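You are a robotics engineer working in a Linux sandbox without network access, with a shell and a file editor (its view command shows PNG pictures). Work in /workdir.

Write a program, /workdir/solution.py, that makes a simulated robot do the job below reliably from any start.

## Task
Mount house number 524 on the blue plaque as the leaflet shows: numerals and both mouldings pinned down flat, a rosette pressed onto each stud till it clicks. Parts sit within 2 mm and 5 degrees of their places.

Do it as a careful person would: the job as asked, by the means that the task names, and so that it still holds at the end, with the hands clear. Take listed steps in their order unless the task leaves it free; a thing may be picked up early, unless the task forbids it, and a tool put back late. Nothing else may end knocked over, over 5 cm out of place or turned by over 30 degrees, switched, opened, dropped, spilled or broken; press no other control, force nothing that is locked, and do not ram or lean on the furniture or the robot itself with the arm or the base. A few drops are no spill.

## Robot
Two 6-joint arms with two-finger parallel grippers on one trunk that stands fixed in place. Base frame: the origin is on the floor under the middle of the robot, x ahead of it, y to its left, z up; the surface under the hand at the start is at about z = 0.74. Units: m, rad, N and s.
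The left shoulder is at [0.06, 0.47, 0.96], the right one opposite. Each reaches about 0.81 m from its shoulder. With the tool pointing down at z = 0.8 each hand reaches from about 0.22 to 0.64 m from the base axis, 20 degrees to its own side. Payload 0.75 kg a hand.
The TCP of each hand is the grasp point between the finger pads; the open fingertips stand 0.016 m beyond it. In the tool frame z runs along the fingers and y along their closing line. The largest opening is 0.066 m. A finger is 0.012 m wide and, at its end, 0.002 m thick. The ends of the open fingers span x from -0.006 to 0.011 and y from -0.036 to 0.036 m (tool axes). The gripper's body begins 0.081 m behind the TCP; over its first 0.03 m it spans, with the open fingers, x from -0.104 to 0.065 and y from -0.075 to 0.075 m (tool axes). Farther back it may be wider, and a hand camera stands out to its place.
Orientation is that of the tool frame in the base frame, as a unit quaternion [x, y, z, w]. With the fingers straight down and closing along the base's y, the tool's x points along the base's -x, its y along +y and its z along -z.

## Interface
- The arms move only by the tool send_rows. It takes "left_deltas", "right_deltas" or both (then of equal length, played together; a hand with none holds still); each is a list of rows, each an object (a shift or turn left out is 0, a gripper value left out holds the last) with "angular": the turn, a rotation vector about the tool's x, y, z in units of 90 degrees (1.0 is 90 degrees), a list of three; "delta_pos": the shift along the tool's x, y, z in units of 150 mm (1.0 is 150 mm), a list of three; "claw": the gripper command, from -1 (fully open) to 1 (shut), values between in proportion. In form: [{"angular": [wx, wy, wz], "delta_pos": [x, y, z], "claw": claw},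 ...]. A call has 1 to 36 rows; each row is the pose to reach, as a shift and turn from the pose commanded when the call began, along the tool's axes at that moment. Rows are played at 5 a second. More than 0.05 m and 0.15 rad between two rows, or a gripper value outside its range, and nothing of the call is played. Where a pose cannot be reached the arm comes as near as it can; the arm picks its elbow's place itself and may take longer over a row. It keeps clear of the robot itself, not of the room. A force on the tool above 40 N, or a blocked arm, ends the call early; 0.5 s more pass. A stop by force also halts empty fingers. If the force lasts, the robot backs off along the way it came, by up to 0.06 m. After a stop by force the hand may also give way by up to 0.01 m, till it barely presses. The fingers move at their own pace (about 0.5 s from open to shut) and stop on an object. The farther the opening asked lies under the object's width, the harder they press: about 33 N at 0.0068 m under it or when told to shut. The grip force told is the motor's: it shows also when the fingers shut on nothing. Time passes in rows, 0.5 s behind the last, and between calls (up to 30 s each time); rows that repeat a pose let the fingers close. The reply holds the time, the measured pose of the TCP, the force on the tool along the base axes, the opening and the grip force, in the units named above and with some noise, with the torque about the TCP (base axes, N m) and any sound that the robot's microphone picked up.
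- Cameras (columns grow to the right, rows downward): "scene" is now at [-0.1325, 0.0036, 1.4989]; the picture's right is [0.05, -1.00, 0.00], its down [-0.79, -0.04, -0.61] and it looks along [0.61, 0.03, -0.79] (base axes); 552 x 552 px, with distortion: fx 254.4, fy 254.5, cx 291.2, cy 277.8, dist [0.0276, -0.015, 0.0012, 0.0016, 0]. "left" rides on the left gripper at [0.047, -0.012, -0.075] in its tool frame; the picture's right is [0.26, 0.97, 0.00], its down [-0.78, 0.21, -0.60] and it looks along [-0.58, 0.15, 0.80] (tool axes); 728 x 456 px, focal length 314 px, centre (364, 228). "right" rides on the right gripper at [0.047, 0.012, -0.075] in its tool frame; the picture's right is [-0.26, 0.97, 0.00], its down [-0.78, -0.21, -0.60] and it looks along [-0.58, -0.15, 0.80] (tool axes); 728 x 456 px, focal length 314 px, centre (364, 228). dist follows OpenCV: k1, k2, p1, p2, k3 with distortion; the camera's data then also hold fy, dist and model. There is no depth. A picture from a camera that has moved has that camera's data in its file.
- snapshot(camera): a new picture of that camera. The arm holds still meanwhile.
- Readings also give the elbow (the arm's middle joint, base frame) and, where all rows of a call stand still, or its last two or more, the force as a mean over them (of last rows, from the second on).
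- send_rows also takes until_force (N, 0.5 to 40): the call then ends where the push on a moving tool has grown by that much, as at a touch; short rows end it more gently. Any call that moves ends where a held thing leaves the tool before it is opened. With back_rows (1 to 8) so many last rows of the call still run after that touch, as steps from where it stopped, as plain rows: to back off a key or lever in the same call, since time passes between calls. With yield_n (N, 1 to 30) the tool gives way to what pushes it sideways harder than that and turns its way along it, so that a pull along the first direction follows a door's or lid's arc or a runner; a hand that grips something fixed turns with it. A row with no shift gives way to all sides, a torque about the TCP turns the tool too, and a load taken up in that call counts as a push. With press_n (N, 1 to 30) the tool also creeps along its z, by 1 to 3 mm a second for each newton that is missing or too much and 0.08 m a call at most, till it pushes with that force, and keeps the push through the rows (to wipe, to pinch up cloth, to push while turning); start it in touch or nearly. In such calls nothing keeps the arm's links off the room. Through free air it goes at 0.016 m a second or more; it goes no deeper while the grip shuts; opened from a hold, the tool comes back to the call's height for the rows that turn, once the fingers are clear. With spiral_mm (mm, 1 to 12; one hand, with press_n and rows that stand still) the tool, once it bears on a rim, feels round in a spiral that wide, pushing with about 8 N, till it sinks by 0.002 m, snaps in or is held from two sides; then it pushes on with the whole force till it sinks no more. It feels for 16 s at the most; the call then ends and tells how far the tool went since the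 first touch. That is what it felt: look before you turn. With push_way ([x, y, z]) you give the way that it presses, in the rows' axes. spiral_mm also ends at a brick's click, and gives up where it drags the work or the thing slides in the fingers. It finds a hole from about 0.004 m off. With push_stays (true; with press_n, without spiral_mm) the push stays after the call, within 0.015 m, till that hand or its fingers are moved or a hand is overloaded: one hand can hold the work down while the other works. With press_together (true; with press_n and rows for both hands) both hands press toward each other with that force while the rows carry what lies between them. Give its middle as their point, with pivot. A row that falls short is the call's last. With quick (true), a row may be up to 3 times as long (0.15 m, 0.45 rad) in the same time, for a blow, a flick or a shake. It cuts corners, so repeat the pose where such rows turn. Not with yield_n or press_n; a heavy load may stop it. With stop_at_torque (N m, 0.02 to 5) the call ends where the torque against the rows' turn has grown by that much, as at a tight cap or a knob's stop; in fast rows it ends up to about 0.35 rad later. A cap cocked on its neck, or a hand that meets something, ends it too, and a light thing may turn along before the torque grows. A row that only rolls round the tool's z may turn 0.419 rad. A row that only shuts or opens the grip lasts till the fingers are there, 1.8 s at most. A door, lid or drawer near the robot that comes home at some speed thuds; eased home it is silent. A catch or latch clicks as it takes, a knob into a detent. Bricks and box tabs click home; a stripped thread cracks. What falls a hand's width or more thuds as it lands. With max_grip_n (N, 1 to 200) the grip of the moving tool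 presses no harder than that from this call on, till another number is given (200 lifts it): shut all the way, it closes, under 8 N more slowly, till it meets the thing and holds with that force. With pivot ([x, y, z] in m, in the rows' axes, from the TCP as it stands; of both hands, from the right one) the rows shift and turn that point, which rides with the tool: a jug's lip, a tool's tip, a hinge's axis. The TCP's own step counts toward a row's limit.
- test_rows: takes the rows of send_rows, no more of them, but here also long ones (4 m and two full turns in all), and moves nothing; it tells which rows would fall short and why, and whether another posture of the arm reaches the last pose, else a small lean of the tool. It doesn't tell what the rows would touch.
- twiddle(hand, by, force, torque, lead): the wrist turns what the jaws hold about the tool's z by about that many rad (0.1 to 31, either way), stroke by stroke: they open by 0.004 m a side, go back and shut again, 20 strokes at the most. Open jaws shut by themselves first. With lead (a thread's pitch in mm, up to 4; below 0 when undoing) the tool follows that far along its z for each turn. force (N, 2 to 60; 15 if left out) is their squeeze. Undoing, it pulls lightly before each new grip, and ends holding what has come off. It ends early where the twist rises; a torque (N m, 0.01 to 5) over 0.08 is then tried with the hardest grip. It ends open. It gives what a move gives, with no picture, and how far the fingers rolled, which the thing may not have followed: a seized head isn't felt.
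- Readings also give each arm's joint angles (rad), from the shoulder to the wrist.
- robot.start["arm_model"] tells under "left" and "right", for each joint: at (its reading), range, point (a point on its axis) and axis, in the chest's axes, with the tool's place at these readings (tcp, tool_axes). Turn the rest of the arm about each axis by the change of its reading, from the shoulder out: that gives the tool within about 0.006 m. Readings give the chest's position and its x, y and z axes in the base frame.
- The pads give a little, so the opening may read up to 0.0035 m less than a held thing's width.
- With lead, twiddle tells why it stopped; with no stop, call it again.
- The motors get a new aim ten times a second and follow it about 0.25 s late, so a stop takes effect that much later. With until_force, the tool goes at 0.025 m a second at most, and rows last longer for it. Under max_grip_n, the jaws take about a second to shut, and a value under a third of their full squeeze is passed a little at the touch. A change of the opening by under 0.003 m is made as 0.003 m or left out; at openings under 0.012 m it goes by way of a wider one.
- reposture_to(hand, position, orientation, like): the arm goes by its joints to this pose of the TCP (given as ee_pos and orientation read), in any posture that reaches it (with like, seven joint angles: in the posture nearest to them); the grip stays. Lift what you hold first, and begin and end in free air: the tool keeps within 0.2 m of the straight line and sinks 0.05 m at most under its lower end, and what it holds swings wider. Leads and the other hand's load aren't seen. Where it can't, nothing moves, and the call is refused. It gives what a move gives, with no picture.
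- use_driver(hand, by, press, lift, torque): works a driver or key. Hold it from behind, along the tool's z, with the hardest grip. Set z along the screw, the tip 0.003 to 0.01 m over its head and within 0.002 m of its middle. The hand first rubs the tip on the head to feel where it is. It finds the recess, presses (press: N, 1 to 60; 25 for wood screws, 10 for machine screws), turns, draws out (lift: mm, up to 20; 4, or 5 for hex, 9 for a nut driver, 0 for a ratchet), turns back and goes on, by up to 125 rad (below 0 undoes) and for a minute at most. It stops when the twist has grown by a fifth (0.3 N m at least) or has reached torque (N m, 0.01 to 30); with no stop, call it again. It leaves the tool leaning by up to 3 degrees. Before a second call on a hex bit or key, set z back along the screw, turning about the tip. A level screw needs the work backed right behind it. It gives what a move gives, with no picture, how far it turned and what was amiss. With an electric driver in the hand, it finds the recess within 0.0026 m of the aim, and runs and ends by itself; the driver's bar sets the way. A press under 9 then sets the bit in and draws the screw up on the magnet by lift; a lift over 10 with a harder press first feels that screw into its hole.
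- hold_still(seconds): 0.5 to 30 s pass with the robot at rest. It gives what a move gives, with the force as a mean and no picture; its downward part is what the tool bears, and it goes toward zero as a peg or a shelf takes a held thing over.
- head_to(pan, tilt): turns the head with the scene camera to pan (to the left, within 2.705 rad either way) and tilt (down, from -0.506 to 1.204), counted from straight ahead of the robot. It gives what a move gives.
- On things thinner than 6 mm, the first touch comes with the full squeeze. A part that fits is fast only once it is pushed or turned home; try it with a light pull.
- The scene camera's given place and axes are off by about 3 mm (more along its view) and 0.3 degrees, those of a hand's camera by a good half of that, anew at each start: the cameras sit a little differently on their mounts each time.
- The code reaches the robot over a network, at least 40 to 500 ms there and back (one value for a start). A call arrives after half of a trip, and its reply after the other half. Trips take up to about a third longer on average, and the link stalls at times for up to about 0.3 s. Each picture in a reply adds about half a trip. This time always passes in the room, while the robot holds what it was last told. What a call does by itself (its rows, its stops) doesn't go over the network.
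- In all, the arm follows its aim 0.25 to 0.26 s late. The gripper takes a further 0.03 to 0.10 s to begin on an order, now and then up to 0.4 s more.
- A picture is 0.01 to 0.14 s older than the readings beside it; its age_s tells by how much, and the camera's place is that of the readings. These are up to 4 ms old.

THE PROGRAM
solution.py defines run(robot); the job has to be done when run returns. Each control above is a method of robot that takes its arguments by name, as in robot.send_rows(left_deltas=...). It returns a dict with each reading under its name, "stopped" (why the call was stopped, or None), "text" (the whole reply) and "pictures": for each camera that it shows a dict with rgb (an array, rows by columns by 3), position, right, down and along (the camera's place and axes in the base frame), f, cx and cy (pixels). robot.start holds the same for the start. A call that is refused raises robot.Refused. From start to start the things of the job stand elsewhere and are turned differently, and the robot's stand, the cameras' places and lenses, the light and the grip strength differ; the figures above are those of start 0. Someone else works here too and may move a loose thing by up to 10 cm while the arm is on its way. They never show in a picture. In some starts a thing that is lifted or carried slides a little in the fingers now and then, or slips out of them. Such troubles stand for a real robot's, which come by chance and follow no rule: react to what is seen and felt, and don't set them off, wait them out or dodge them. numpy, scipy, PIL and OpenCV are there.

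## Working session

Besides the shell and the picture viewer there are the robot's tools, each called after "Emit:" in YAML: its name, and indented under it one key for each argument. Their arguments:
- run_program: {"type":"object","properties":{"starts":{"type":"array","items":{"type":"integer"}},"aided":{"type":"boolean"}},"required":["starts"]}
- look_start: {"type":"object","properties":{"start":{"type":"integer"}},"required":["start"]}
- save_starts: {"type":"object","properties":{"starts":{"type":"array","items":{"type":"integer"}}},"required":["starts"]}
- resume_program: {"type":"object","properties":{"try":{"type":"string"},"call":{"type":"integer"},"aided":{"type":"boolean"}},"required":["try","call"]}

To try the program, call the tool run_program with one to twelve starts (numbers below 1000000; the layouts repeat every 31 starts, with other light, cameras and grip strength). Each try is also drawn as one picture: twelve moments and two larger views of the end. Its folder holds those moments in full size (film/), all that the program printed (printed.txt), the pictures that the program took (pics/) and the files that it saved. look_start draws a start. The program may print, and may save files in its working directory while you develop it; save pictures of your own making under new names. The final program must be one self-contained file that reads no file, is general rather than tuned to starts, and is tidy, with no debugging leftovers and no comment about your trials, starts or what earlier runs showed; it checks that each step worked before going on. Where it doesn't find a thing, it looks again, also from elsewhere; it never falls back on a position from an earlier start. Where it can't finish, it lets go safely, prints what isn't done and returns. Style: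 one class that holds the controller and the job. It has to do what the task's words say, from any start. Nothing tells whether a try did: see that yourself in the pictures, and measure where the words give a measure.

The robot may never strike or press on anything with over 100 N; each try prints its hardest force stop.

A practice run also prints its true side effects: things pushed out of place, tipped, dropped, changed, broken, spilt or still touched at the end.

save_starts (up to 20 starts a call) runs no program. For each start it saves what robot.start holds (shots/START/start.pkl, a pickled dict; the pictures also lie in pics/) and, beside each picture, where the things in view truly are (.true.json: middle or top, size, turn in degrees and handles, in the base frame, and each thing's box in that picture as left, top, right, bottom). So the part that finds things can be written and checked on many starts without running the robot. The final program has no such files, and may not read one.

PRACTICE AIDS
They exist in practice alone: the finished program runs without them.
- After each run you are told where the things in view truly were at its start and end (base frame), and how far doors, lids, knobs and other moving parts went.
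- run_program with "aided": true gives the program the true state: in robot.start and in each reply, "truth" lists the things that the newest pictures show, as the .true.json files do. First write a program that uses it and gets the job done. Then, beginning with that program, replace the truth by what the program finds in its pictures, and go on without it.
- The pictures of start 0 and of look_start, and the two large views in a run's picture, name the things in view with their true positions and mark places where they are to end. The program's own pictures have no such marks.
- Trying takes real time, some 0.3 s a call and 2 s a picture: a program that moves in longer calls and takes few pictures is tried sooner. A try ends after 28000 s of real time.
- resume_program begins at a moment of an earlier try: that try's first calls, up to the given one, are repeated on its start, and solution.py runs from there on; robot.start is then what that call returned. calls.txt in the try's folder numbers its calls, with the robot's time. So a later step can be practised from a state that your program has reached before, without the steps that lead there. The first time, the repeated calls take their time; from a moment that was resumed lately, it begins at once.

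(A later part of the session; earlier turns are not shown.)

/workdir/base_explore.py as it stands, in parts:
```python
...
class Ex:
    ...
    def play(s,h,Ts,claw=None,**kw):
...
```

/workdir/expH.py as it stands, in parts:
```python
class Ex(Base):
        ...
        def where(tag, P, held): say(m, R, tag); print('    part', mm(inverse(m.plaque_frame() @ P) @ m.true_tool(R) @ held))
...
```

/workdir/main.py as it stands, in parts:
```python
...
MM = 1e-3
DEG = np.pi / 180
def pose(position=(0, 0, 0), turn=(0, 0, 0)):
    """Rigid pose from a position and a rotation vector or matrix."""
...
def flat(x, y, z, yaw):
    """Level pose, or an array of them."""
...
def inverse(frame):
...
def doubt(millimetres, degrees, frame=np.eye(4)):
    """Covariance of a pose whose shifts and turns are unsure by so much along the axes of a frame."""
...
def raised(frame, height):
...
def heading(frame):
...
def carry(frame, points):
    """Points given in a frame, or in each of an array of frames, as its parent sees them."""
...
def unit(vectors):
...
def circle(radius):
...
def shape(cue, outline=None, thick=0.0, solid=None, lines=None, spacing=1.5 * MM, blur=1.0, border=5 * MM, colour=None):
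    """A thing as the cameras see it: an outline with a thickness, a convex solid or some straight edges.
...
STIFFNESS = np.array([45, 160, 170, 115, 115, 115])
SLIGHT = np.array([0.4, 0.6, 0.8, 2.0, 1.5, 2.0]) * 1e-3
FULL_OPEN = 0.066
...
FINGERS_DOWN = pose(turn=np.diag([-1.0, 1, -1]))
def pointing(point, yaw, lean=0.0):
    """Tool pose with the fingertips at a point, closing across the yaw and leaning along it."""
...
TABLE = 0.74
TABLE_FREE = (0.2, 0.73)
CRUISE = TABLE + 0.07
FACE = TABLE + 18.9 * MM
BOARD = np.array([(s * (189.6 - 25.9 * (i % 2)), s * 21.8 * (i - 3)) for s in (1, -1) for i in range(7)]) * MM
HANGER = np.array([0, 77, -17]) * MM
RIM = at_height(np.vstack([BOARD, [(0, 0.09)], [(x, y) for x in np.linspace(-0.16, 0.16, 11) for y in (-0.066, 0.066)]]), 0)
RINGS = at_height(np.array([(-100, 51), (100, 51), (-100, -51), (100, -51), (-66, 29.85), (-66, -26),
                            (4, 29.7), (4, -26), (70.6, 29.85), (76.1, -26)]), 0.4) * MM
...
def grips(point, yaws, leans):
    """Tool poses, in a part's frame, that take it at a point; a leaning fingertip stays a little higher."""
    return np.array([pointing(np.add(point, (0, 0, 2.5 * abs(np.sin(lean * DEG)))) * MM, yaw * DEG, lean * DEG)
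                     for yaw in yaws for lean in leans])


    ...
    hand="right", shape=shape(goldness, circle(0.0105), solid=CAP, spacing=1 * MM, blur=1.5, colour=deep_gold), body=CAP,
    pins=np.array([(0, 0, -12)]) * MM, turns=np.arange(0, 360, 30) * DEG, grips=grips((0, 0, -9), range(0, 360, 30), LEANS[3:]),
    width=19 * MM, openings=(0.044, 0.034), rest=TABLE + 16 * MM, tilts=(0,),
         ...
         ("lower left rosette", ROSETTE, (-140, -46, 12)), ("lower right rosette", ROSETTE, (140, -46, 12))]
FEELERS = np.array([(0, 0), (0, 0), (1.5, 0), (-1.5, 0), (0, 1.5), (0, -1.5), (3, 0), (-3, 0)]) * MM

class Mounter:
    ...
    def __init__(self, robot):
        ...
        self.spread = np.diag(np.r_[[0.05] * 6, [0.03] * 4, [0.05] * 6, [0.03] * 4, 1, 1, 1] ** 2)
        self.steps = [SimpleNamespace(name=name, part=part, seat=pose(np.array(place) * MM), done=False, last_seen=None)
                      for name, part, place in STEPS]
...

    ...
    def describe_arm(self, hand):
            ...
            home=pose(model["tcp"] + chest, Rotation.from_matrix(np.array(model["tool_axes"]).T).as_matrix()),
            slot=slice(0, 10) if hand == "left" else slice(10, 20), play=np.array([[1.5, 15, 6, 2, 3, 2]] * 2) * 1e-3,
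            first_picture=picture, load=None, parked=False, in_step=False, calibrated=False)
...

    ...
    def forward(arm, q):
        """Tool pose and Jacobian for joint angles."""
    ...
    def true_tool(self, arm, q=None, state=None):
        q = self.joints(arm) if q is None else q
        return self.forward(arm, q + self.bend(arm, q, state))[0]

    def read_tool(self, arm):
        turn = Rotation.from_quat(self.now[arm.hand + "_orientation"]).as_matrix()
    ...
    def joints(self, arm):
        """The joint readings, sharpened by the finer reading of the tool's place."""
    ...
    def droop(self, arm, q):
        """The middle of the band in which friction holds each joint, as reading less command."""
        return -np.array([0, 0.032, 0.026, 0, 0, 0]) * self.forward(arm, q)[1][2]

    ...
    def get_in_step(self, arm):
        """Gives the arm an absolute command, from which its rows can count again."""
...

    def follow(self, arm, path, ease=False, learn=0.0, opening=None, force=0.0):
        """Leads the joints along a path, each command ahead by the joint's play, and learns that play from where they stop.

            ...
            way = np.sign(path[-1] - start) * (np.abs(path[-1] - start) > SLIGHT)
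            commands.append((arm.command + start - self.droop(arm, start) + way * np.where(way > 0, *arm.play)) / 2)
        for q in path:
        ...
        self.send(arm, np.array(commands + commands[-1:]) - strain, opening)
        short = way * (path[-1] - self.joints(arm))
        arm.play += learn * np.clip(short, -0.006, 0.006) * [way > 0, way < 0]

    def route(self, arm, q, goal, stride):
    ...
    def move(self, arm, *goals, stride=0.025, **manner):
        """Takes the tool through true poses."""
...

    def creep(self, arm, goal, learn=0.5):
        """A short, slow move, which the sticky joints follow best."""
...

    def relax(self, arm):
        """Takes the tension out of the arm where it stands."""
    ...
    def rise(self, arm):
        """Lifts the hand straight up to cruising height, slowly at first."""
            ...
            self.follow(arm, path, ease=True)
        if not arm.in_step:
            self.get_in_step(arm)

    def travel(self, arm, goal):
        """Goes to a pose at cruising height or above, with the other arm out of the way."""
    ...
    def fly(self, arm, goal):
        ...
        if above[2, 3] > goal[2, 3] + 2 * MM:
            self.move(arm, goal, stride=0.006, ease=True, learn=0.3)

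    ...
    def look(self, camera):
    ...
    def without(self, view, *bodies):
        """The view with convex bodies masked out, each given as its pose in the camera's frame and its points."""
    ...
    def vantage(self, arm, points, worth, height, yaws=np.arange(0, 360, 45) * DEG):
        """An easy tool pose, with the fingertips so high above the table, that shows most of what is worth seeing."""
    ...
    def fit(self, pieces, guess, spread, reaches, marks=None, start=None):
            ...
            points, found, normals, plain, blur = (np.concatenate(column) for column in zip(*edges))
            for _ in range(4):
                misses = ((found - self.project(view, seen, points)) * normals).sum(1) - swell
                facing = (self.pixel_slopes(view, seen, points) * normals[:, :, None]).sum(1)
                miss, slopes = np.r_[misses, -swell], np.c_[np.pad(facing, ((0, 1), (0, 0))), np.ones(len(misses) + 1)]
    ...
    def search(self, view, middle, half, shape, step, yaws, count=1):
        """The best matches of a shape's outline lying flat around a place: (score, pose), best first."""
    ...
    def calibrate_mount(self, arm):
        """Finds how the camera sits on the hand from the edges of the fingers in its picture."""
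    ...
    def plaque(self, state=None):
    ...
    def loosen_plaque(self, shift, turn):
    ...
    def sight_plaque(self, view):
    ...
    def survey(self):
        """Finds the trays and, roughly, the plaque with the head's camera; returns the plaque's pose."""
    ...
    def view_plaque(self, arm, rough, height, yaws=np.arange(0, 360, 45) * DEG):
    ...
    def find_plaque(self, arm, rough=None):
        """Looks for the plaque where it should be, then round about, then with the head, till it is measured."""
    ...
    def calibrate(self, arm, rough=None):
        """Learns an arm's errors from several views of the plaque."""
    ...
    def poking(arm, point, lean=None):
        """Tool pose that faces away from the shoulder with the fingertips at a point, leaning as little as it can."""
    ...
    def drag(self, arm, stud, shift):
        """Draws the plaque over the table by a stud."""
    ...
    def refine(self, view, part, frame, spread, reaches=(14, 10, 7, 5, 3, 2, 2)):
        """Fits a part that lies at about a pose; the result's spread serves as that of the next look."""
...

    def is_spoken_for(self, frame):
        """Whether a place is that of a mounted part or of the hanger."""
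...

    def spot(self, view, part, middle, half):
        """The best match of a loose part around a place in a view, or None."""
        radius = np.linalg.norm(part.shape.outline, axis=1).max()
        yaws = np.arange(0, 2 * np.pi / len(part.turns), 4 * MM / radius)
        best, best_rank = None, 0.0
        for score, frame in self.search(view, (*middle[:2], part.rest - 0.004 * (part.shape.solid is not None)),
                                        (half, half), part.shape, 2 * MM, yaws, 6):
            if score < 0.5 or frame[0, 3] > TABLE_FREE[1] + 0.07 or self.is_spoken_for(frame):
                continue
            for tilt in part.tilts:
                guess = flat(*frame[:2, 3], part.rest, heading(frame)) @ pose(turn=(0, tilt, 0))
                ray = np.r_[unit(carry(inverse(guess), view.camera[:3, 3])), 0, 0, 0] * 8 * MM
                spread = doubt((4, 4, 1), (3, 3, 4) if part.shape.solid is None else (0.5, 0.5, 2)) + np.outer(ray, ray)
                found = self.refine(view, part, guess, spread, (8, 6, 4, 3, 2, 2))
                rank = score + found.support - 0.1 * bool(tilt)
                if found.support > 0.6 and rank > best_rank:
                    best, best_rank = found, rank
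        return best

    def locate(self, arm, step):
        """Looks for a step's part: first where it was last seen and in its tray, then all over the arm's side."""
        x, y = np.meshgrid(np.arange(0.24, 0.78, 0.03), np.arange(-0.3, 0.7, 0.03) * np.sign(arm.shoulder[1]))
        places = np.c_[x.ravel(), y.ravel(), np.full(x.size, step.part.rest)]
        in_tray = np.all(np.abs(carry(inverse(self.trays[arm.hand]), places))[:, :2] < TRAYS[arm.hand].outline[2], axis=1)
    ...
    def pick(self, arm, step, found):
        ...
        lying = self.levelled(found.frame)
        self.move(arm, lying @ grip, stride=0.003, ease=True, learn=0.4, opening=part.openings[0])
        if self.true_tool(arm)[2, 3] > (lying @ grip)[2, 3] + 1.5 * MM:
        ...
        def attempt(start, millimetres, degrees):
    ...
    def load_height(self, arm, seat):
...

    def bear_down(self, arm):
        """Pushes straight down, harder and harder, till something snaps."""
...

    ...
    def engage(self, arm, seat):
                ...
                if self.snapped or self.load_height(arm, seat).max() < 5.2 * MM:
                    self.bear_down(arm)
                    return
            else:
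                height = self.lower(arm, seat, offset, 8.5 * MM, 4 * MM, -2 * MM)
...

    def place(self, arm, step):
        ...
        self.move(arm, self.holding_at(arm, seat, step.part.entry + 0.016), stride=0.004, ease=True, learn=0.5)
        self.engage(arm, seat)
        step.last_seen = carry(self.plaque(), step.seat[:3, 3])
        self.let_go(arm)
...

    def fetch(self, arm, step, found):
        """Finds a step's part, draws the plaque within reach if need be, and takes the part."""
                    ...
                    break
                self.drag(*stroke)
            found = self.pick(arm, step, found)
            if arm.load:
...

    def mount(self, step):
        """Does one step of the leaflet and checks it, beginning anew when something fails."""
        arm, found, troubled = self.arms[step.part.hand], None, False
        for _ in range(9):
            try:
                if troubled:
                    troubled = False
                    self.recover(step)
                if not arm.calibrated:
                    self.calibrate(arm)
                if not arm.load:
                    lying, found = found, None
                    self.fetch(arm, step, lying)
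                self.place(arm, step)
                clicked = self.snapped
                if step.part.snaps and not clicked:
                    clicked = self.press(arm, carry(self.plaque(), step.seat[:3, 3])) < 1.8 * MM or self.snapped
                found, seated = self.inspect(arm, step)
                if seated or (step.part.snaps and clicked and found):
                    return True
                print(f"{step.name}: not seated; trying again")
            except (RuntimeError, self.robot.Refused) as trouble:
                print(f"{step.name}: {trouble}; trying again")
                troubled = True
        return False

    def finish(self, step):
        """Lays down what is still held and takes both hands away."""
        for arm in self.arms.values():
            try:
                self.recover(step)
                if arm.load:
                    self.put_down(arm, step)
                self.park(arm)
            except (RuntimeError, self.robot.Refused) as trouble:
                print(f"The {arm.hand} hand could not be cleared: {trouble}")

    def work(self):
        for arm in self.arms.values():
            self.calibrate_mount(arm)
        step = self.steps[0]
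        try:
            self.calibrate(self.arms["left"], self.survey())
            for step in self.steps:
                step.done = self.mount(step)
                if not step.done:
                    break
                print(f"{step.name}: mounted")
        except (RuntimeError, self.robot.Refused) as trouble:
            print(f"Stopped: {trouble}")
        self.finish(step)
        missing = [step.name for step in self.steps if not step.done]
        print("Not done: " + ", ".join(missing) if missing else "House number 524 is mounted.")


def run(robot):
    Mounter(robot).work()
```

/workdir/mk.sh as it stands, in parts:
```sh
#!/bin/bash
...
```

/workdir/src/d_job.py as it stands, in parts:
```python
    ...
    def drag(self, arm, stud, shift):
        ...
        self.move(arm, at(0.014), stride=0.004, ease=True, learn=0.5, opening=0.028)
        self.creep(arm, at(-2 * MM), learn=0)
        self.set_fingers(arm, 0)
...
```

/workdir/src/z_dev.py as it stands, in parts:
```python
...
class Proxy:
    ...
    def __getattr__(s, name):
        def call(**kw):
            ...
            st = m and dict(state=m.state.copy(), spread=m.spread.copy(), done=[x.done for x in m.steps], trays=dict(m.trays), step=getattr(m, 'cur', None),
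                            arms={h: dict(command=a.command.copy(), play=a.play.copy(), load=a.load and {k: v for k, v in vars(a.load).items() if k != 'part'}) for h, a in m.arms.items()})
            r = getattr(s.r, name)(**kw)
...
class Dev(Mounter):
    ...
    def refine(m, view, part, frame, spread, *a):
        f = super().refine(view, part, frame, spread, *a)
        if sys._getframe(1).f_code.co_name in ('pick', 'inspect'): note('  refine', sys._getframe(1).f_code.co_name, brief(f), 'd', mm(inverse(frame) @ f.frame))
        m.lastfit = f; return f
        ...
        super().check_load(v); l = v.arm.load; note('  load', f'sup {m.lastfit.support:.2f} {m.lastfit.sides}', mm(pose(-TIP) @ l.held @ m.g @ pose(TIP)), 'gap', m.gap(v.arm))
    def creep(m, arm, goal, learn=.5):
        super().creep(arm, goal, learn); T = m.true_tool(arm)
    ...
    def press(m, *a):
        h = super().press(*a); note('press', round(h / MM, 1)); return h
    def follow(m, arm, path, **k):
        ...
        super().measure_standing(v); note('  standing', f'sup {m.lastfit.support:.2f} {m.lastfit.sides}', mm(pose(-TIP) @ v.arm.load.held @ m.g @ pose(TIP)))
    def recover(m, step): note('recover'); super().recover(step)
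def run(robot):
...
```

```bash
cd /workdir && cat > tmp/e1.py <<'EOF'
from ed import *
sub('a','''SLIGHT = np.array''','''PLAY = np.array([1.0, 15.3, 7.0, 1.5, 3.8, 2.2]) * 1e-3
SLIGHT = np.array''')
sub('a','''    """Tool poses, in a part's frame, that take it at a point; a leaning fingertip stays a little higher."""
    return np.array([pointing(np.add(point, (0, 0, 2.5 * abs(np.sin(lean * DEG)))) * MM, yaw * DEG, lean * DEG)
                     for yaw in yaws for lean in leans])
''','''    """Tool poses, in a part's frame, that take it at a point; leaning fingertips take it with their lower corner."""
    slants = [pointing(np.array([3 * np.sin(lean), 0, 4.8 * abs(np.sin(lean))]) * MM, 0, lean) for lean in np.multiply(leans, DEG)]
    return np.array([flat(*np.multiply(point, MM), yaw * DEG) @ slant for yaw in yaws for slant in slants])
''')
sub('a','grips((0, 0, -9), range','grips((0, 0, -7.8), range')
sub('b','''play=np.array([[1.5, 15, 6, 2, 3, 2]] * 2) * 1e-3,''','''play=PLAY.copy(), bias=np.zeros(6),''')
sub('b','''        return -np.array([0, 0.032, 0.026, 0, 0, 0]) * self.forward(arm, q)[1][2]''',
'''        return arm.bias - np.array([0, 0.041, 0.029, 0, 0, 0]) * self.forward(arm, q)[1][2]''')
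sub('b','way * np.where(way > 0, *arm.play)','way * arm.play',2)
sub('b','''        short = way * (path[-1] - self.joints(arm))
        arm.play += learn * np.clip(short, -0.006, 0.006) * [way > 0, way < 0]
''','''        if learn:
            miss = np.clip(path[-1] - self.joints(arm), -0.008, 0.008) * np.abs(way)
            arm.bias -= 0.15 * miss
            arm.play = np.maximum(arm.play + 0.06 * way * miss, 0)
''')
sub('b','ease=False, learn=0.0, opening','ease=False, learn=False, opening')
sub('b','def creep(self, arm, goal, learn=0.5)','def creep(self, arm, goal, learn=True)')
sub('b','learn=0.3','learn=True')
import re
f='/workdir/src/d_job.py'; s=open(f).read(); s=re.sub(r'learn=0\.\d','learn=True',s); s=s.replace('learn=0)','learn=False)'); open(f,'w').write(s)
sub('z','learn=.5','learn=True')
sub('b','''        if not arm.in_step:
            self.get_in_step(arm)
''','''        q = self.joints(arm)
        if not arm.in_step or np.any(np.abs(q - arm.command - self.droop(arm, q)) > arm.play + 0.025):
            self.get_in_step(arm)
''')
EOF
cd tmp && python3 e1.py; cd ..; awk '/===== upper left rosette/{f=1} f' runs/023_start1/notes.txt | cut -c1-150 | head -130
```

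```text
 207 ===== upper left rosette t 392.4
 209   spot sup 1.00 n 81 sides [33 33 24 15] [ 520.  -436.1  753.6   -0.    -0.    21.8]
 209 grip lean 8 strain 0.16 0.63
 212   refine pick sup 0.98 n 88 sides [24 33 31 24] [ 518.7 -435.8  756.9    0.    -0.    22. ] d [-1.1  0.8  3.3  0.  -0.   0.1]
 215   refine pick sup 0.98 n 88 sides [24 33 33 22] [ 518.6 -435.6  757.3    0.1   -0.1   21.9] d [ 0.   0.2  0.4  0.  -0.  -0. ]
 219   load sup 0.92 [14 18 11 13] [-1.7  0.2 -0.6 -0.   0.6 -0. ] gap 0.0191
 221   load sup 1.00 [18 18 11 13] [-1.7  0.1 -0.5 -0.   0.4  0. ] gap 0.0191
 221   plaque r rings 0 sup 0.86 n 102 d [ 0.   0.5  0.1  0.  -0.  -0.2] at [410.3 -72.4 178.8]
 223     creep aim [ 0.  -0.  10.5] at [ 0.3 -0.7 11.1 -0.4 -0.1  0.2] F 3.3
 224   load sup 1.00 [18 18 11 14] [-1.5  0.3 -1.1 -0.  -0.3  0. ] gap 0.0191
 224   plaque r rings 0 sup 0.88 n 72 d [-0.3  0.2  0.3 -0.  -0.   0.1] at [410.5 -72.5 179. ]
 225     creep aim [-0.  -0.   4.5] at [-0.2  1.   5.3  0.2 -0.  -0. ] F 4.8
 226     creep aim [-0. -0.  1.] at [ 0.4  0.3  3.2  0.1  0.1 -0. ] F 5.2
 227 !! ['heard: snap']
 227     bear 12 F [8.8, 6.1, 18.8] at [ 0.6 -0.3 -2. ]
 232   plaque r rings 0 sup 0.92 n 338 d [-0.2 -0.3  0.8  0.1 -0.  -0.1] at [410.6 -72.2 178.8]
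 232   refine inspect sup 0.98 n 89 sides [24 25 35 31] [ 549.5 -120.8  771.    -0.    -0.   178.8] d [ 0.1 -0.2  0.1 -0.   0.   0. ]
 232 >> upper left rosette: mounted
 232 ===== upper right rosette t 433.8
 234   spot sup 0.97 n 87 sides [30 33 24 24] [ 461.3 -437.9  755.1   -0.     0.    21.8]
 234 grip lean 0 strain 0.18 0.06
 237   refine pick sup 0.91 n 82 sides [24 28 30 24] [ 460.7 -437.9  756.    -0.     0.    21.9] d [-0.6  0.3  0.9 -0.   0.   0.1]
 240   refine pick sup 0.93 n 84 sides [24 32 31 20] [ 460.6 -438.   756.5   -0.    -0.    21.7] d [-0.1 -0.1  0.5 -0.  -0.  -0.2]
 244   load sup 1.00 [18 18 12 12] [-0.1  0.1 -0.3 -0.  -0.1  0. ] gap 0.0191
 246   load sup 0.96 [16 20 12 12] [ 0.4  0.3  0.4 -0.  -0.1 -0. ] gap 0.0191
 246   plaque r None
 248   load sup 1.00 [17 22 12 12] [ 0.   0.2  2.4 -0.  -0.1  0. ] gap 0.0187
 248   plaque r rings 0 sup 0.90 n 629 d [ 0.2  0.2 -0.4  0.1  0.2  0. ] at [410.4 -72.3 178.9]
 251     creep aim [-0.  -0.  10.5] at [ 0.7  0.2 10.9  0.2  0.1 -0.3] F 3.5
 252   load sup 0.98 [16 22 12 12] [ 0.2  0.3  1.9 -0.  -0.5  0. ] gap 0.0187
 252   plaque r rings 0 sup 0.74 n 100 d [-0.8 -0.1 -0.3 -0.  -0.  -0.2] at [410.9 -71.8 178.6]
 253     creep aim [0.  0.  4.5] at [ 1.5 -0.1  6.7 -0.2 -0.4 -0. ] F 6.0
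 254     creep aim [0. 0. 1.] at [ 3.5 -1.3  5.2 -0.2 -0.8  0.1] F 8.9
 256   load sup 1.00 [16 21 14 13] [ 1.3 -0.   1.9 -0.   8.1 -0. ] gap 0.0187
 256   plaque r rings 0 sup 0.79 n 112 d [ 0.   0.2 -0.4 -0.  -0.  -0. ] at [410.5 -72.2 178.7]
 257     creep aim [ 0.   0.  10.5] at [-0.8  0.7  9.1  0.2  0.1 -0. ] F -5.0
 258   load sup 0.98 [19 21 13 12] [ 1.  -0.   2.4  0.   8.9 -0. ] gap 0.0187
 258   plaque r None
 259     creep aim [ 0.  -0.   4.5] at [ 0.9 -0.6  4.9  0.  -0.1 -0. ] F 5.3
 260     creep aim [ 0. -0.  1.] at [ 1.5 -1.1  4.  -0.  -0.3 -0. ] F 9.7
 261 !! ['heard: snap']
 261     bear 12 F [-1.7, -2.7, 16.8] at [-0.1 -0.   0.6]
 266   plaque r rings 0 sup 0.81 n 395 d [-0.1 -0.6  0.1 -0.1  0.  -0. ] at [410.6 -71.7 178.7]
 266   refine inspect sup 0.90 n 81 sides [15 24 32 29] [ 269.5 -114.9  770.9    0.     0.1  178.7] d [ 0.1  0.4 -0.   0.  -0.  -0. ]
 266 >> upper right rosette: mounted
 266 ===== lower left rosette t 490.2
 268   spot sup 1.00 n 95 sides [29 33 33 35] [ 576.6 -433.7  754.8   -0.    -0.    -0. ]
 268 drag right [ 0.14  -0.046] [-0.   -0.12] expect [ 419.1 -144.1 -162.4]
 271   plaque r rings 0 sup 0.92 n 311 d [-0.6 -0.2 -0.3  0.  -0.1 -0.1] at [411.2 -71.6 178.6]
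 273     creep err [-0.3  1.   2.1] F 6.6
 280   plaque r rings 0 sup 0.85 n 607 d [-1.3 -3.9  0.1  0.1  0.2  1.6] at [ 418.7 -136.  -161.9]
 280 grip lean 16 strain 0.64 1.33
 283   refine pick sup 0.99 n 89 sides [24 24 33 32] [ 576.1 -433.3  756.9    0.    -0.    -0.1] d [-0.4  0.4  2.1  0.  -0.  -0.1]
 286   refine pick sup 1.00 n 93 sides [27 24 33 33] [ 575.9 -433.6  756.9   -0.    -0.    -0.2] d [-0.3 -0.2  0.  -0.   0.  -0.1]
 290   load sup 0.90 [16 24  7 14] [-0.6  0.2  0.4 -0.   0.2 -0. ] gap 0.0191
 292   load sup 0.88 [15 24 12 13] [-0.8  0.1  0.8 -0.   0.3  0. ] gap 0.0191
 292   plaque r rings 0 sup 0.99 n 96 d [-0.4 -0.2 -0.4 -0.  -0.  -0.1] at [ 418.5 -136.  -162. ]
 294     creep aim [ 0.  -0.  10.5] at [ 0.9  0.9 13.3  0.2 -0.3 -0. ] F 2.8
 295   load sup 1.00 [21 24 12 14] [-0.6  0.1  0.4  0.   0.2 -0. ] gap 0.0191
 295   plaque r rings 0 sup 0.98 n 51 d [-0.3 -0.3 -0.2 -0.  -0.   0. ] at [ 418.8 -135.6 -161.9]
 296     creep aim [ 0.  -0.   4.5] at [ 2.8 -0.2  7.9 -0.1 -0.8 -0.1] F 3.3
 298   load sup 0.98 [21 23 12 14] [-0.6  0.2  0.3 -0.   0.2 -0. ] gap 0.0191
 298   plaque r rings 0 sup 1.00 n 53 d [ 0.1  0.1 -0.1 -0.  -0.  -0.1] at [ 418.8 -135.8 -162. ]
 299     creep aim [-0.   0.  10.5] at [-0.5  0.6  8.8  0.1  0.3  0. ] F 3.2
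 300   load sup 1.00 [21 24 12 14] [-0.5  0.3  0.  -0.  -0.2 -0. ] gap 0.0191
 300   plaque r rings 0 sup 1.00 n 55 d [-0.2 -0.2  0.1  0.   0.  -0. ] at [ 419.  -135.5 -162. ]
 301     creep aim [ 0.  -0.   4.5] at [ 1.5 -1.8  7.  -0.4 -0.1  0.1] F 2.5
 302     creep aim [ 0. -0.  1.] at [ 3.9 -1.6  5.8 -0.2 -1.  -0.1] F 6.0
 304   load sup 0.93 [16 22 12 11] [-0.3  0.2  0.3 -0.  13.5 -0. ] gap 0.0191
 304   plaque r rings 0 sup 1.00 n 57 d [ 0.2  0.3 -0.4 -0.  -0.   0. ] at [ 418.8 -135.9 -162. ]
 305     creep aim [ 1.5 -0.  10.5] at [-0.9  0.5  2.9  0.2  0.7  0.3] F -6.0
 306   load sup 0.98 [16 24 13 13] [-0.1  0.3 -0.1 -0.  12.7 -0. ] gap 0.0191
 306   plaque r None
 307     creep aim [ 1.5 -0.   4.5] at [ 2.1 -0.3  7.1 -0.1  0.   0.3] F 3.1
 308     creep aim [ 1.5 -0.   1. ] at [ 3.6 -0.5  6.  -0.  -0.8 -0.1] F 6.5
 310   load sup 0.72 [ 9 18 11 10] [ 0.5  0.4 -0.6 -0.  22.6  0. ] gap 0.0191
 310   plaque r None
 310 >> lower left rosette: the part did not find its place; trying again
 310 recover
 314   load sup 0.98 [16 24 13 13] [ 0.3  0.4 -0.1 -0.  22.6  0. ] gap 0.0191
 314   plaque r rings 0 sup 0.94 n 90 d [ 0.2 -0.   0.1  0.  -0.  -0. ] at [ 418.7 -135.8 -162. ]
 316     creep aim [-0.   0.  10.5] at [ 1.6 -1.  14.3 -0.2 -0.6 -0.1] F 3.3
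 317   load sup 1.00 [16 24 13 14] [ 0.3  0.3  0.  -0.  23.   0. ] gap 0.0191
 317   plaque r None
 318     creep aim [-0.   0.   4.5] at [-1.5 -0.1  3.1  0.1 -0.1 -0.3] F 2.9
 319     creep aim [-0.  0.  1.] at [-0.6  0.3  2.1  0.4  0.2 -0.1] F 7.5
 320 !! ['heard: snap']
 320     bear 12 F [1.3, 0.2, 20.3] at [0.8 0.3 0.7]
 325   plaque r rings 0 sup 0.86 n 308 d [ 0.1 -0.2  0.6 -0.  -0.   0.3] at [ 418.5 -135.6 -161.7]
 325   refine inspect sup 0.99 n 90 sides [24 25 32 35] [ 537.3  -48.6  771.3    0.    -0.1 -161.7] d [ 0.   0.5  0.4  0.1  0.  -0. ]
 325 >> lower left rosette: mounted
 325 ===== lower right rosette t 598.6
 327   spot sup 1.00 n 91 sides [22 24 33 34] [ 634.8 -431.2  755.2   -0.    -0.     0. ]
 327 grip lean 8 strain 0.16 0.44
 330   refine pick sup 0.97 n 87 sides [23 24 31 33] [ 635.  -431.5  756.5    0.    -0.    -0. ] d [ 0.1 -0.2  1.3  0.1 -0.  -0. ]
 333   refine pick sup 0.92 n 83 sides [23 24 33 26] [ 634.8 -431.4  756.7    0.1   -0.1    0.1] d [-0.2  0.1  0.2  0.1 -0.   0.1]
 337   load sup 1.00 [27 24 12 12] [ 0.4  0.2 -1.2  0.   0.3  0. ] gap 0.0191
 339   load sup 0.98 [26 24 12 11] [ 0.9  0.3 -2.2 -0.   0.2  0. ] gap 0.0191
 339   plaque r rings 0 sup 0.89 n 262 d [-0.3 -0.1 -0.1 -0.1  0.1 -0.4] at [ 418.9 -135.5 -162.1]
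 341     creep aim [-0.  -0.  10.5] at [-0.3 -0.6 10.6 -0.3 -0.  -0.2] F 3.8
 342   load sup 1.00 [28 24 12 12] [ 0.8  0.3 -2.1  0.  -0.2  0. ] gap 0.0191
 342   plaque r rings 0 sup 0.79 n 60 d [-0.1 -0.1  0.3 -0.   0.   0.1] at [ 418.8 -135.5 -161.9]
 343     creep aim [-0.   0.   4.5] at [-0.7 -0.3  4.  -0.2  0.2 -0.3] F 3.5
 344     creep aim [-0.  0.  1.] at [-1.   0.2  2.5  0.   0.3 -0.3] F 10.1
 345     bear 12 F [-0.9, -1.5, 14.9] at [ 0.7 -0.4 -0.9]
 346     bear 18 F [1.7, 0.8, 30.0] at [ 0.6 -0.4 -1.2]
 347     bear 23 F [1.7, 3.4, 39.8] at [ 0.6 -0.4 -1.2]
 348     bear 28 F [0.7, 0.2, 7.8] at [ 0.4 -0.5 -0.8]
 353   plaque r rings 0 sup 0.92 n 298 d [-0.2  0.1 -0.6  0.1 -0.1 -0.2] at [ 419.  -135.6 -162.2]
 355     creep err [10.9 15.4 26.3] F 3.7
 356     bear 12 F [0.4, 0.8, -5.7] at [-14.9 -11.3  30.5]
 357     bear 18 F [0.6, 1.2, -2.9] at [-14.  -10.5  30.5]
 358     bear 23 F [1.8, 2.6, 1.8] at [-12.1  -9.3  29.8]
 359     bear 28 F [1.2, 0.6, 2.8] at [-8.  -6.1 25.1]
 360 press 46.5
 362   plaque r rings 0 sup 0.97 n 425 d [ 0.2 -0.1 -0.5  0.1 -0.1  0. ] at [ 419.1 -135.1 -162.2]
 362   refine inspect sup 0.00 n 0 sides [0 0 0 0] [ 272.  -133.8  770.9    0.     0.  -162.2] d [-0.  0.  0.  0.  0. -0.]
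 364   plaque r rings 0 sup 0.92 n 649 d [ 0.4  0.1 -0.1 -0.   0.   0.1] at [ 419.  -135.  -162.1]
 364   refine inspect sup 0.00 n 0 sides [0 0 0 0] [ 271.7 -134.1  770.9    0.     0.  -162.1] d [-0. -0.  0. -0.  0.  0.]
 366   plaque r rings 0 sup 0.98 n 459 d [ 0.   0.1 -0.2  0.  -0.1 -0.1] at [ 419.1 -135.1 -162.2]
 366   refine inspect sup 0.03 n 1 sides [0 1 0 0] [ 271.9 -134.   770.9    0.     0.  -162.2] d [-0.  0.  0.  0.  0. -0.]
 366 >> lower right rosette: not seated; trying again
 368   spot sup 0.89 n 80 sides [24 18 31 29] [ 281.9 -119.3  759.8    0.     0.    21.8]
 368 grip lean 0 strain 0.04 0.25
 371   refine pick sup 0.94 n 85 sides [24 19 33 31] [ 279.7 -121.1  771.6    0.1    0.1   21.7] d [-2.7 -0.9 11.9  0.1  0.  -0.1]
 374   refine pick sup 0.93 n 84 sides [24 18 33 29] [ 279.4 -121.2  772.2    0.3    0.1   21.6] d [-0.3 -0.   0.6  0.2  0.  -0.2]
 376     creep err [ 5.6  9.8 22.4] F 2.5
 377 >> lower right rosette: the grip missed the part; trying again
 377 recover
 381   spot sup 0.91 n 82 sides [23 22 29 29] [ 281.8 -119.2  760.2    0.     0.    21.8]
```

```bash
cd /workdir && cat > tmp/e2.py <<'EOF'
from ed import *
func('d','bear_down','''
    def bear_down(self, arm, *forces):
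        """Pushes straight down, with one force after the other, till something snaps."""
        for force in forces:
            if not self.snapped:
                self.follow(arm, [self.joints(arm)], force=force)
''')
func('d','engage','''
    def push_on(self, arm, seat, offset):
        """Lowers a rosette over its stud and, unless it lands on the stud's head, pushes it home."""
        for aim in (4 * MM, 1.5 * MM):
            self.creep(arm, self.holding_at(arm, seat, aim, offset), learn=False)
            place = (inverse(self.plaque() @ seat) @ self.true_tool(arm) @ arm.load.held)[:3, 3]
            if self.snapped or place[2] < (3.5 if aim > 2 * MM else 5) * MM:
                self.bear_down(arm, 11, 14)
                return True
            if place[2] > 5 * MM and np.linalg.norm(place[:2] - offset) > 1.9 * MM:
                break
        return False

    def pin_in(self, arm, seat, offset):
        """Lowers a part's pins into their holes, feeling round if it stands on them; tells whether they went in."""
        height = self.lower(arm, seat, offset, 8.5 * MM, 4 * MM, -2 * MM)
        if height > 2.5 * MM:
            self.wiggle(arm, seat, offset, height)
            self.lower(arm, seat, offset, 4 * MM, -2 * MM)
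        self.loosen_plaque(1.5 * MM, 0.4 * DEG)
        self.watch(arm, seat)
        return self.load_height(arm, seat).max() < 4.5 * MM

    def engage(self, arm, seat):
        """Brings the load from above its seat into it, with a new aim for each attempt."""
        part = arm.load.part
        for offset in FEELERS:
            self.move(arm, self.holding_at(arm, seat, part.entry + 0.016), stride=0.004, ease=True, learn=True)
            self.creep(arm, self.holding_at(arm, seat, part.entry + 5 * MM, offset))
            self.watch(arm)
            self.snapped = False
            if (self.push_on if part.snaps else self.pin_in)(arm, seat, offset):
                return
            self.move(arm, raised(self.true_tool(arm), 0.02), stride=0.004, ease=True)
            self.loosen_plaque(1.5 * MM, 0.4 * DEG)
            self.watch(arm)
        raise RuntimeError("the part did not find its place")
''')
sub('d','''        self.move(arm, self.holding_at(arm, seat, step.part.entry + 0.016), stride=0.004, ease=True, learn=True)
        self.engage(arm, seat)
''','''        self.engage(arm, seat)
''')
sub('d','''        self.bear_down(arm)
        self.relax(arm)
''','''        self.bear_down(arm, 11, 14, 17)
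        self.relax(arm)
''')
sub('a','FEELERS = np.array([(0, 0), (0, 0), (1.5, 0)','FEELERS = np.array([(0, 0), (0, 0), (0, 0), (1.5, 0)')
func('d','is_spoken_for','''
    def is_on_plaque(self, frame):
        return np.all(np.abs(carry(inverse(self.plaque()), frame[:3, 3])[:2]) < BOARD.max(0))

    def is_spoken_for(self, frame):
        """Whether a place is that of a mounted part or of the hanger."""
        place = carry(inverse(self.plaque()), frame[:3, 3])
        taken = [(step.seat, step.part.shape.outline) for step in self.steps if step.done] + [(pose(HANGER), circle(0.008))]
        return any(np.all(np.abs(place - seat[:3, 3])[:2] < np.abs(outline).max(0) + 8 * MM) for seat, outline in taken)
''')
func('d','spot','''
    def spot(self, view, part, middle, half):
        """The best match of a loose part around a place in a view, or None."""
        radius = np.linalg.norm(part.shape.outline, axis=1).max()
        yaws = np.arange(0, 2 * np.pi / len(part.turns), 4 * MM / radius)
        eye, sunk = view.camera[:3, 3], 4 * MM * (part.shape.solid is not None)
        best, best_rank = None, 0.0
        for score, frame in self.search(view, (*middle[:2], part.rest - sunk), (half, half), part.shape, 2 * MM, yaws, 6):
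            ray = unit(eye - frame[:3, 3])
            higher = pose(ray / ray[2] * (FACE - TRAY_FLOOR)) @ frame
            frame = raised(higher if self.is_on_plaque(higher) else frame, sunk)
            if score < 0.5 or frame[0, 3] > TABLE_FREE[1] + 0.07 or self.is_spoken_for(frame):
                continue
            for tilt in part.tilts:
                guess = frame @ pose(turn=(0, tilt, 0))
                depth = np.r_[ray @ guess[:3, :3], 0, 0, 0] * 8 * MM
                spread = doubt((4, 4, 1), (3, 3, 4) if part.shape.solid is None else (0.5, 0.5, 2)) + np.outer(depth, depth)
                found = self.refine(view, part, guess, spread, (8, 6, 4, 3, 2, 2))
                rank = score + found.support - 0.1 * bool(tilt)
                if found.support > 0.6 and rank > best_rank:
                    best, best_rank = found, rank
        return best
''')
sub('a','''CRUISE =''','''TRAY_FLOOR = TABLE + 4 * MM
CRUISE =''')
sub('d','''opening=part.openings[0])''','''opening=part.openings[int(self.is_on_plaque(lying))])''')
func('d','inspect','''
    def judge(self, view, step):
        """A step's part at its place in a view (None if it does not show there), and whether it is seated."""
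        part, seat = step.part, self.plaque() @ step.seat
        found = self.refine(view, part, seat, doubt((0.7, 0.7, 3), (0.5, 0.5, 1) if part.snaps else (3, 2, 1)))
        if found.support < 0.7 or found.count < 30:
            return None, False
        roots = part.pins + (0, 0, 0.01)
        misses = carry(inverse(seat) @ found.frame, roots) - roots
        return found, np.all(np.abs(misses) < np.array([1.8, 1.8, 2.0 if part.snaps else 3.0]) * MM)

    def inspect(self, arm, step):
        """Judges a step's place from close by, looking again from elsewhere unless the part is plainly seated."""
        found = None
        for height in (0.07, 0.1, 0.085):
            points = carry(self.plaque() @ step.seat, step.part.body[::2])
            around = carry(self.plaque(), np.vstack([RINGS, RIM]))
            worth = np.r_[np.full(len(points), 3 / len(points)), np.full(len(around), 1 / len(around))]
            yaws = heading(self.true_tool(arm) @ FINGERS_DOWN) + np.array([-30, 0, 30]) * DEG * (1 + 2 * (height > 0.07))
            self.travel(arm, self.vantage(arm, np.vstack([points, around]), worth, height, yaws))
            view = self.look(arm.hand)
            if not self.sight_plaque(self.without(view, (inverse(view.camera) @ self.plaque() @ step.seat, step.part.body))):
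                self.find_plaque(arm)
                continue
            view.camera = self.true_tool(arm, view.q) @ arm.mount
            found, seated = self.judge(view, step)
            if seated or (found and height > 0.07):
                return found, seated
        return found, False
''')
func('d','mount','''
    def mount(self, step):
        """Does one step of the leaflet and checks it, beginning anew when something fails."""
        arm, troubled = self.arms[step.part.hand], False
        for _ in range(9):
            try:
                if troubled:
                    troubled = False
                    self.recover(step)
                if not arm.calibrated:
                    self.calibrate(arm)
                if not arm.load:
                    self.fetch(arm, step)
                self.place(arm, step)
                if step.part.snaps and not self.snapped:
                    self.press(arm, step)
                clicked = self.snapped
                step.found, seated = self.inspect(arm, step)
                if seated or (step.part.snaps and clicked and step.found):
                    return True
                print(f"{step.name}: not seated; trying again")
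            except (RuntimeError, self.robot.Refused) as trouble:
                print(f"{step.name}: {trouble}; trying again")
                troubled = True
        return False

    def review(self):
        """Looks the finished plaque over, and marks as not done what has come loose since it was mounted."""
        arm = self.arms[self.steps[-1].part.hand]
        view = self.view_plaque(arm, self.plaque(), 0.12)
        seen = self.sight_plaque(view)
        for step in [step for step in self.steps if not (seen and self.judge(view, step)[1])]:
            step.found, seated = self.inspect(arm, step)
            step.done = seated or bool(step.part.snaps and step.found)
''')
sub('d','''    def fetch(self, arm, step, found):''','''    def fetch(self, arm, step):''')
sub('d','''        for _ in range(4):
            found = found or self.locate(arm, step)
''','''        found, step.found = step.found, None
        for _ in range(4):
            found = found or self.locate(arm, step)
''')
sub('d','''                self.drag(*stroke)
''','''                riding = inverse(self.plaque()) @ found.frame if self.is_on_plaque(found.frame) else None
                self.drag(*stroke)
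                found.frame = found.frame if riding is None else self.plaque() @ riding
''')
func('d','press','''
    def press(self, arm, step):
        """Presses a rosette that sits on its stud with the shut fingertips till it snaps."""
        def at(height):
            return self.poking(arm, carry(self.plaque(), step.seat[:3, 3]) + (0, 0, height))

        self.travel(arm, at(0.045))
        self.sight_plaque(self.look(arm.hand))
        self.move(arm, at(0.014), stride=0.004, ease=True, learn=True, opening=0)
        self.creep(arm, at(2 * MM), learn=False)
        self.bear_down(arm, 11, 14, 17)
        self.relax(arm)
        self.loosen_plaque(2 * MM, 0.5 * DEG)
        self.rise(arm)
''')
func('d','work','''
    def work(self):
        for arm in self.arms.values():
            self.calibrate_mount(arm)
        step = self.steps[0]
        try:
            self.calibrate(self.arms["left"], self.survey())
            for _ in range(3):
                for step in [step for step in self.steps if not step.done]:
                    step.done = self.mount(step)
                    if not step.done:
                        raise RuntimeError(f"the {step.name} could not be mounted")
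                    print(f"{step.name}: mounted")
                self.review()
                if all(step.done for step in self.steps):
                    break
        except (RuntimeError, self.robot.Refused) as trouble:
            print(f"Stopped: {trouble}")
        self.finish(step)
        missing = [step.name for step in self.steps if not step.done]
        print("Not done: " + ", ".join(missing) if missing else "House number 524 is mounted.")
''')
sub('b','done=False, last_seen=None)','done=False, found=None, last_seen=None)')
sub('z','''        h = super().press(*a); note('press', round(h / MM, 1)); return h''','''        note('press'); super().press(*a)''')
sub('z',"('pick', 'inspect')","('pick', 'judge')")
sub('z','''    def recover(m, step)''','''    def review(m): note('===== review t', m.now['t']); super().review()
    def recover(m, step)''')
sub('z','play=a.play.copy(),','play=a.play.copy(), bias=a.bias.copy(),')
EOF
cd tmp && python3 e2.py; cd ..; ./mk.sh; grep -n "def press" -A16 main.py | head -30; ls runs/023_start0; cat runs/023_start0/printed.txt | head
```

```text
1291:    def press(self, arm, step):
1292-        """Presses a rosette that sits on its stud with the shut fingertips till it snaps."""
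1293-        def at(height):
1294-            return self.poking(arm, carry(self.plaque(), step.seat[:3, 3]) + (0, 0, height))
1295-
1296-        self.travel(arm, at(0.045))
1297-        self.sight_plaque(self.look(arm.hand))
1298-        self.move(arm, at(0.014), stride=0.004, ease=True, learn=True, opening=0)
1299-        self.creep(arm, at(2 * MM), learn=False)
1300-        self.bear_down(arm, 11, 14, 17)
1301-        self.relax(arm)
1302-        self.loosen_plaque(2 * MM, 0.5 * DEG)
1303-        self.rise(arm)
1304-
1305-    def judge(self, view, step):
1306-        """A step's part at its place in a view (None if it does not show there), and whether it is seated."""
1307-        part, seat = step.part, self.plaque() @ step.seat
calls.txt
film
film.png
log.pkl
notes.txt
pics
printed.txt
solution.py
House number 524 is mounted.
```

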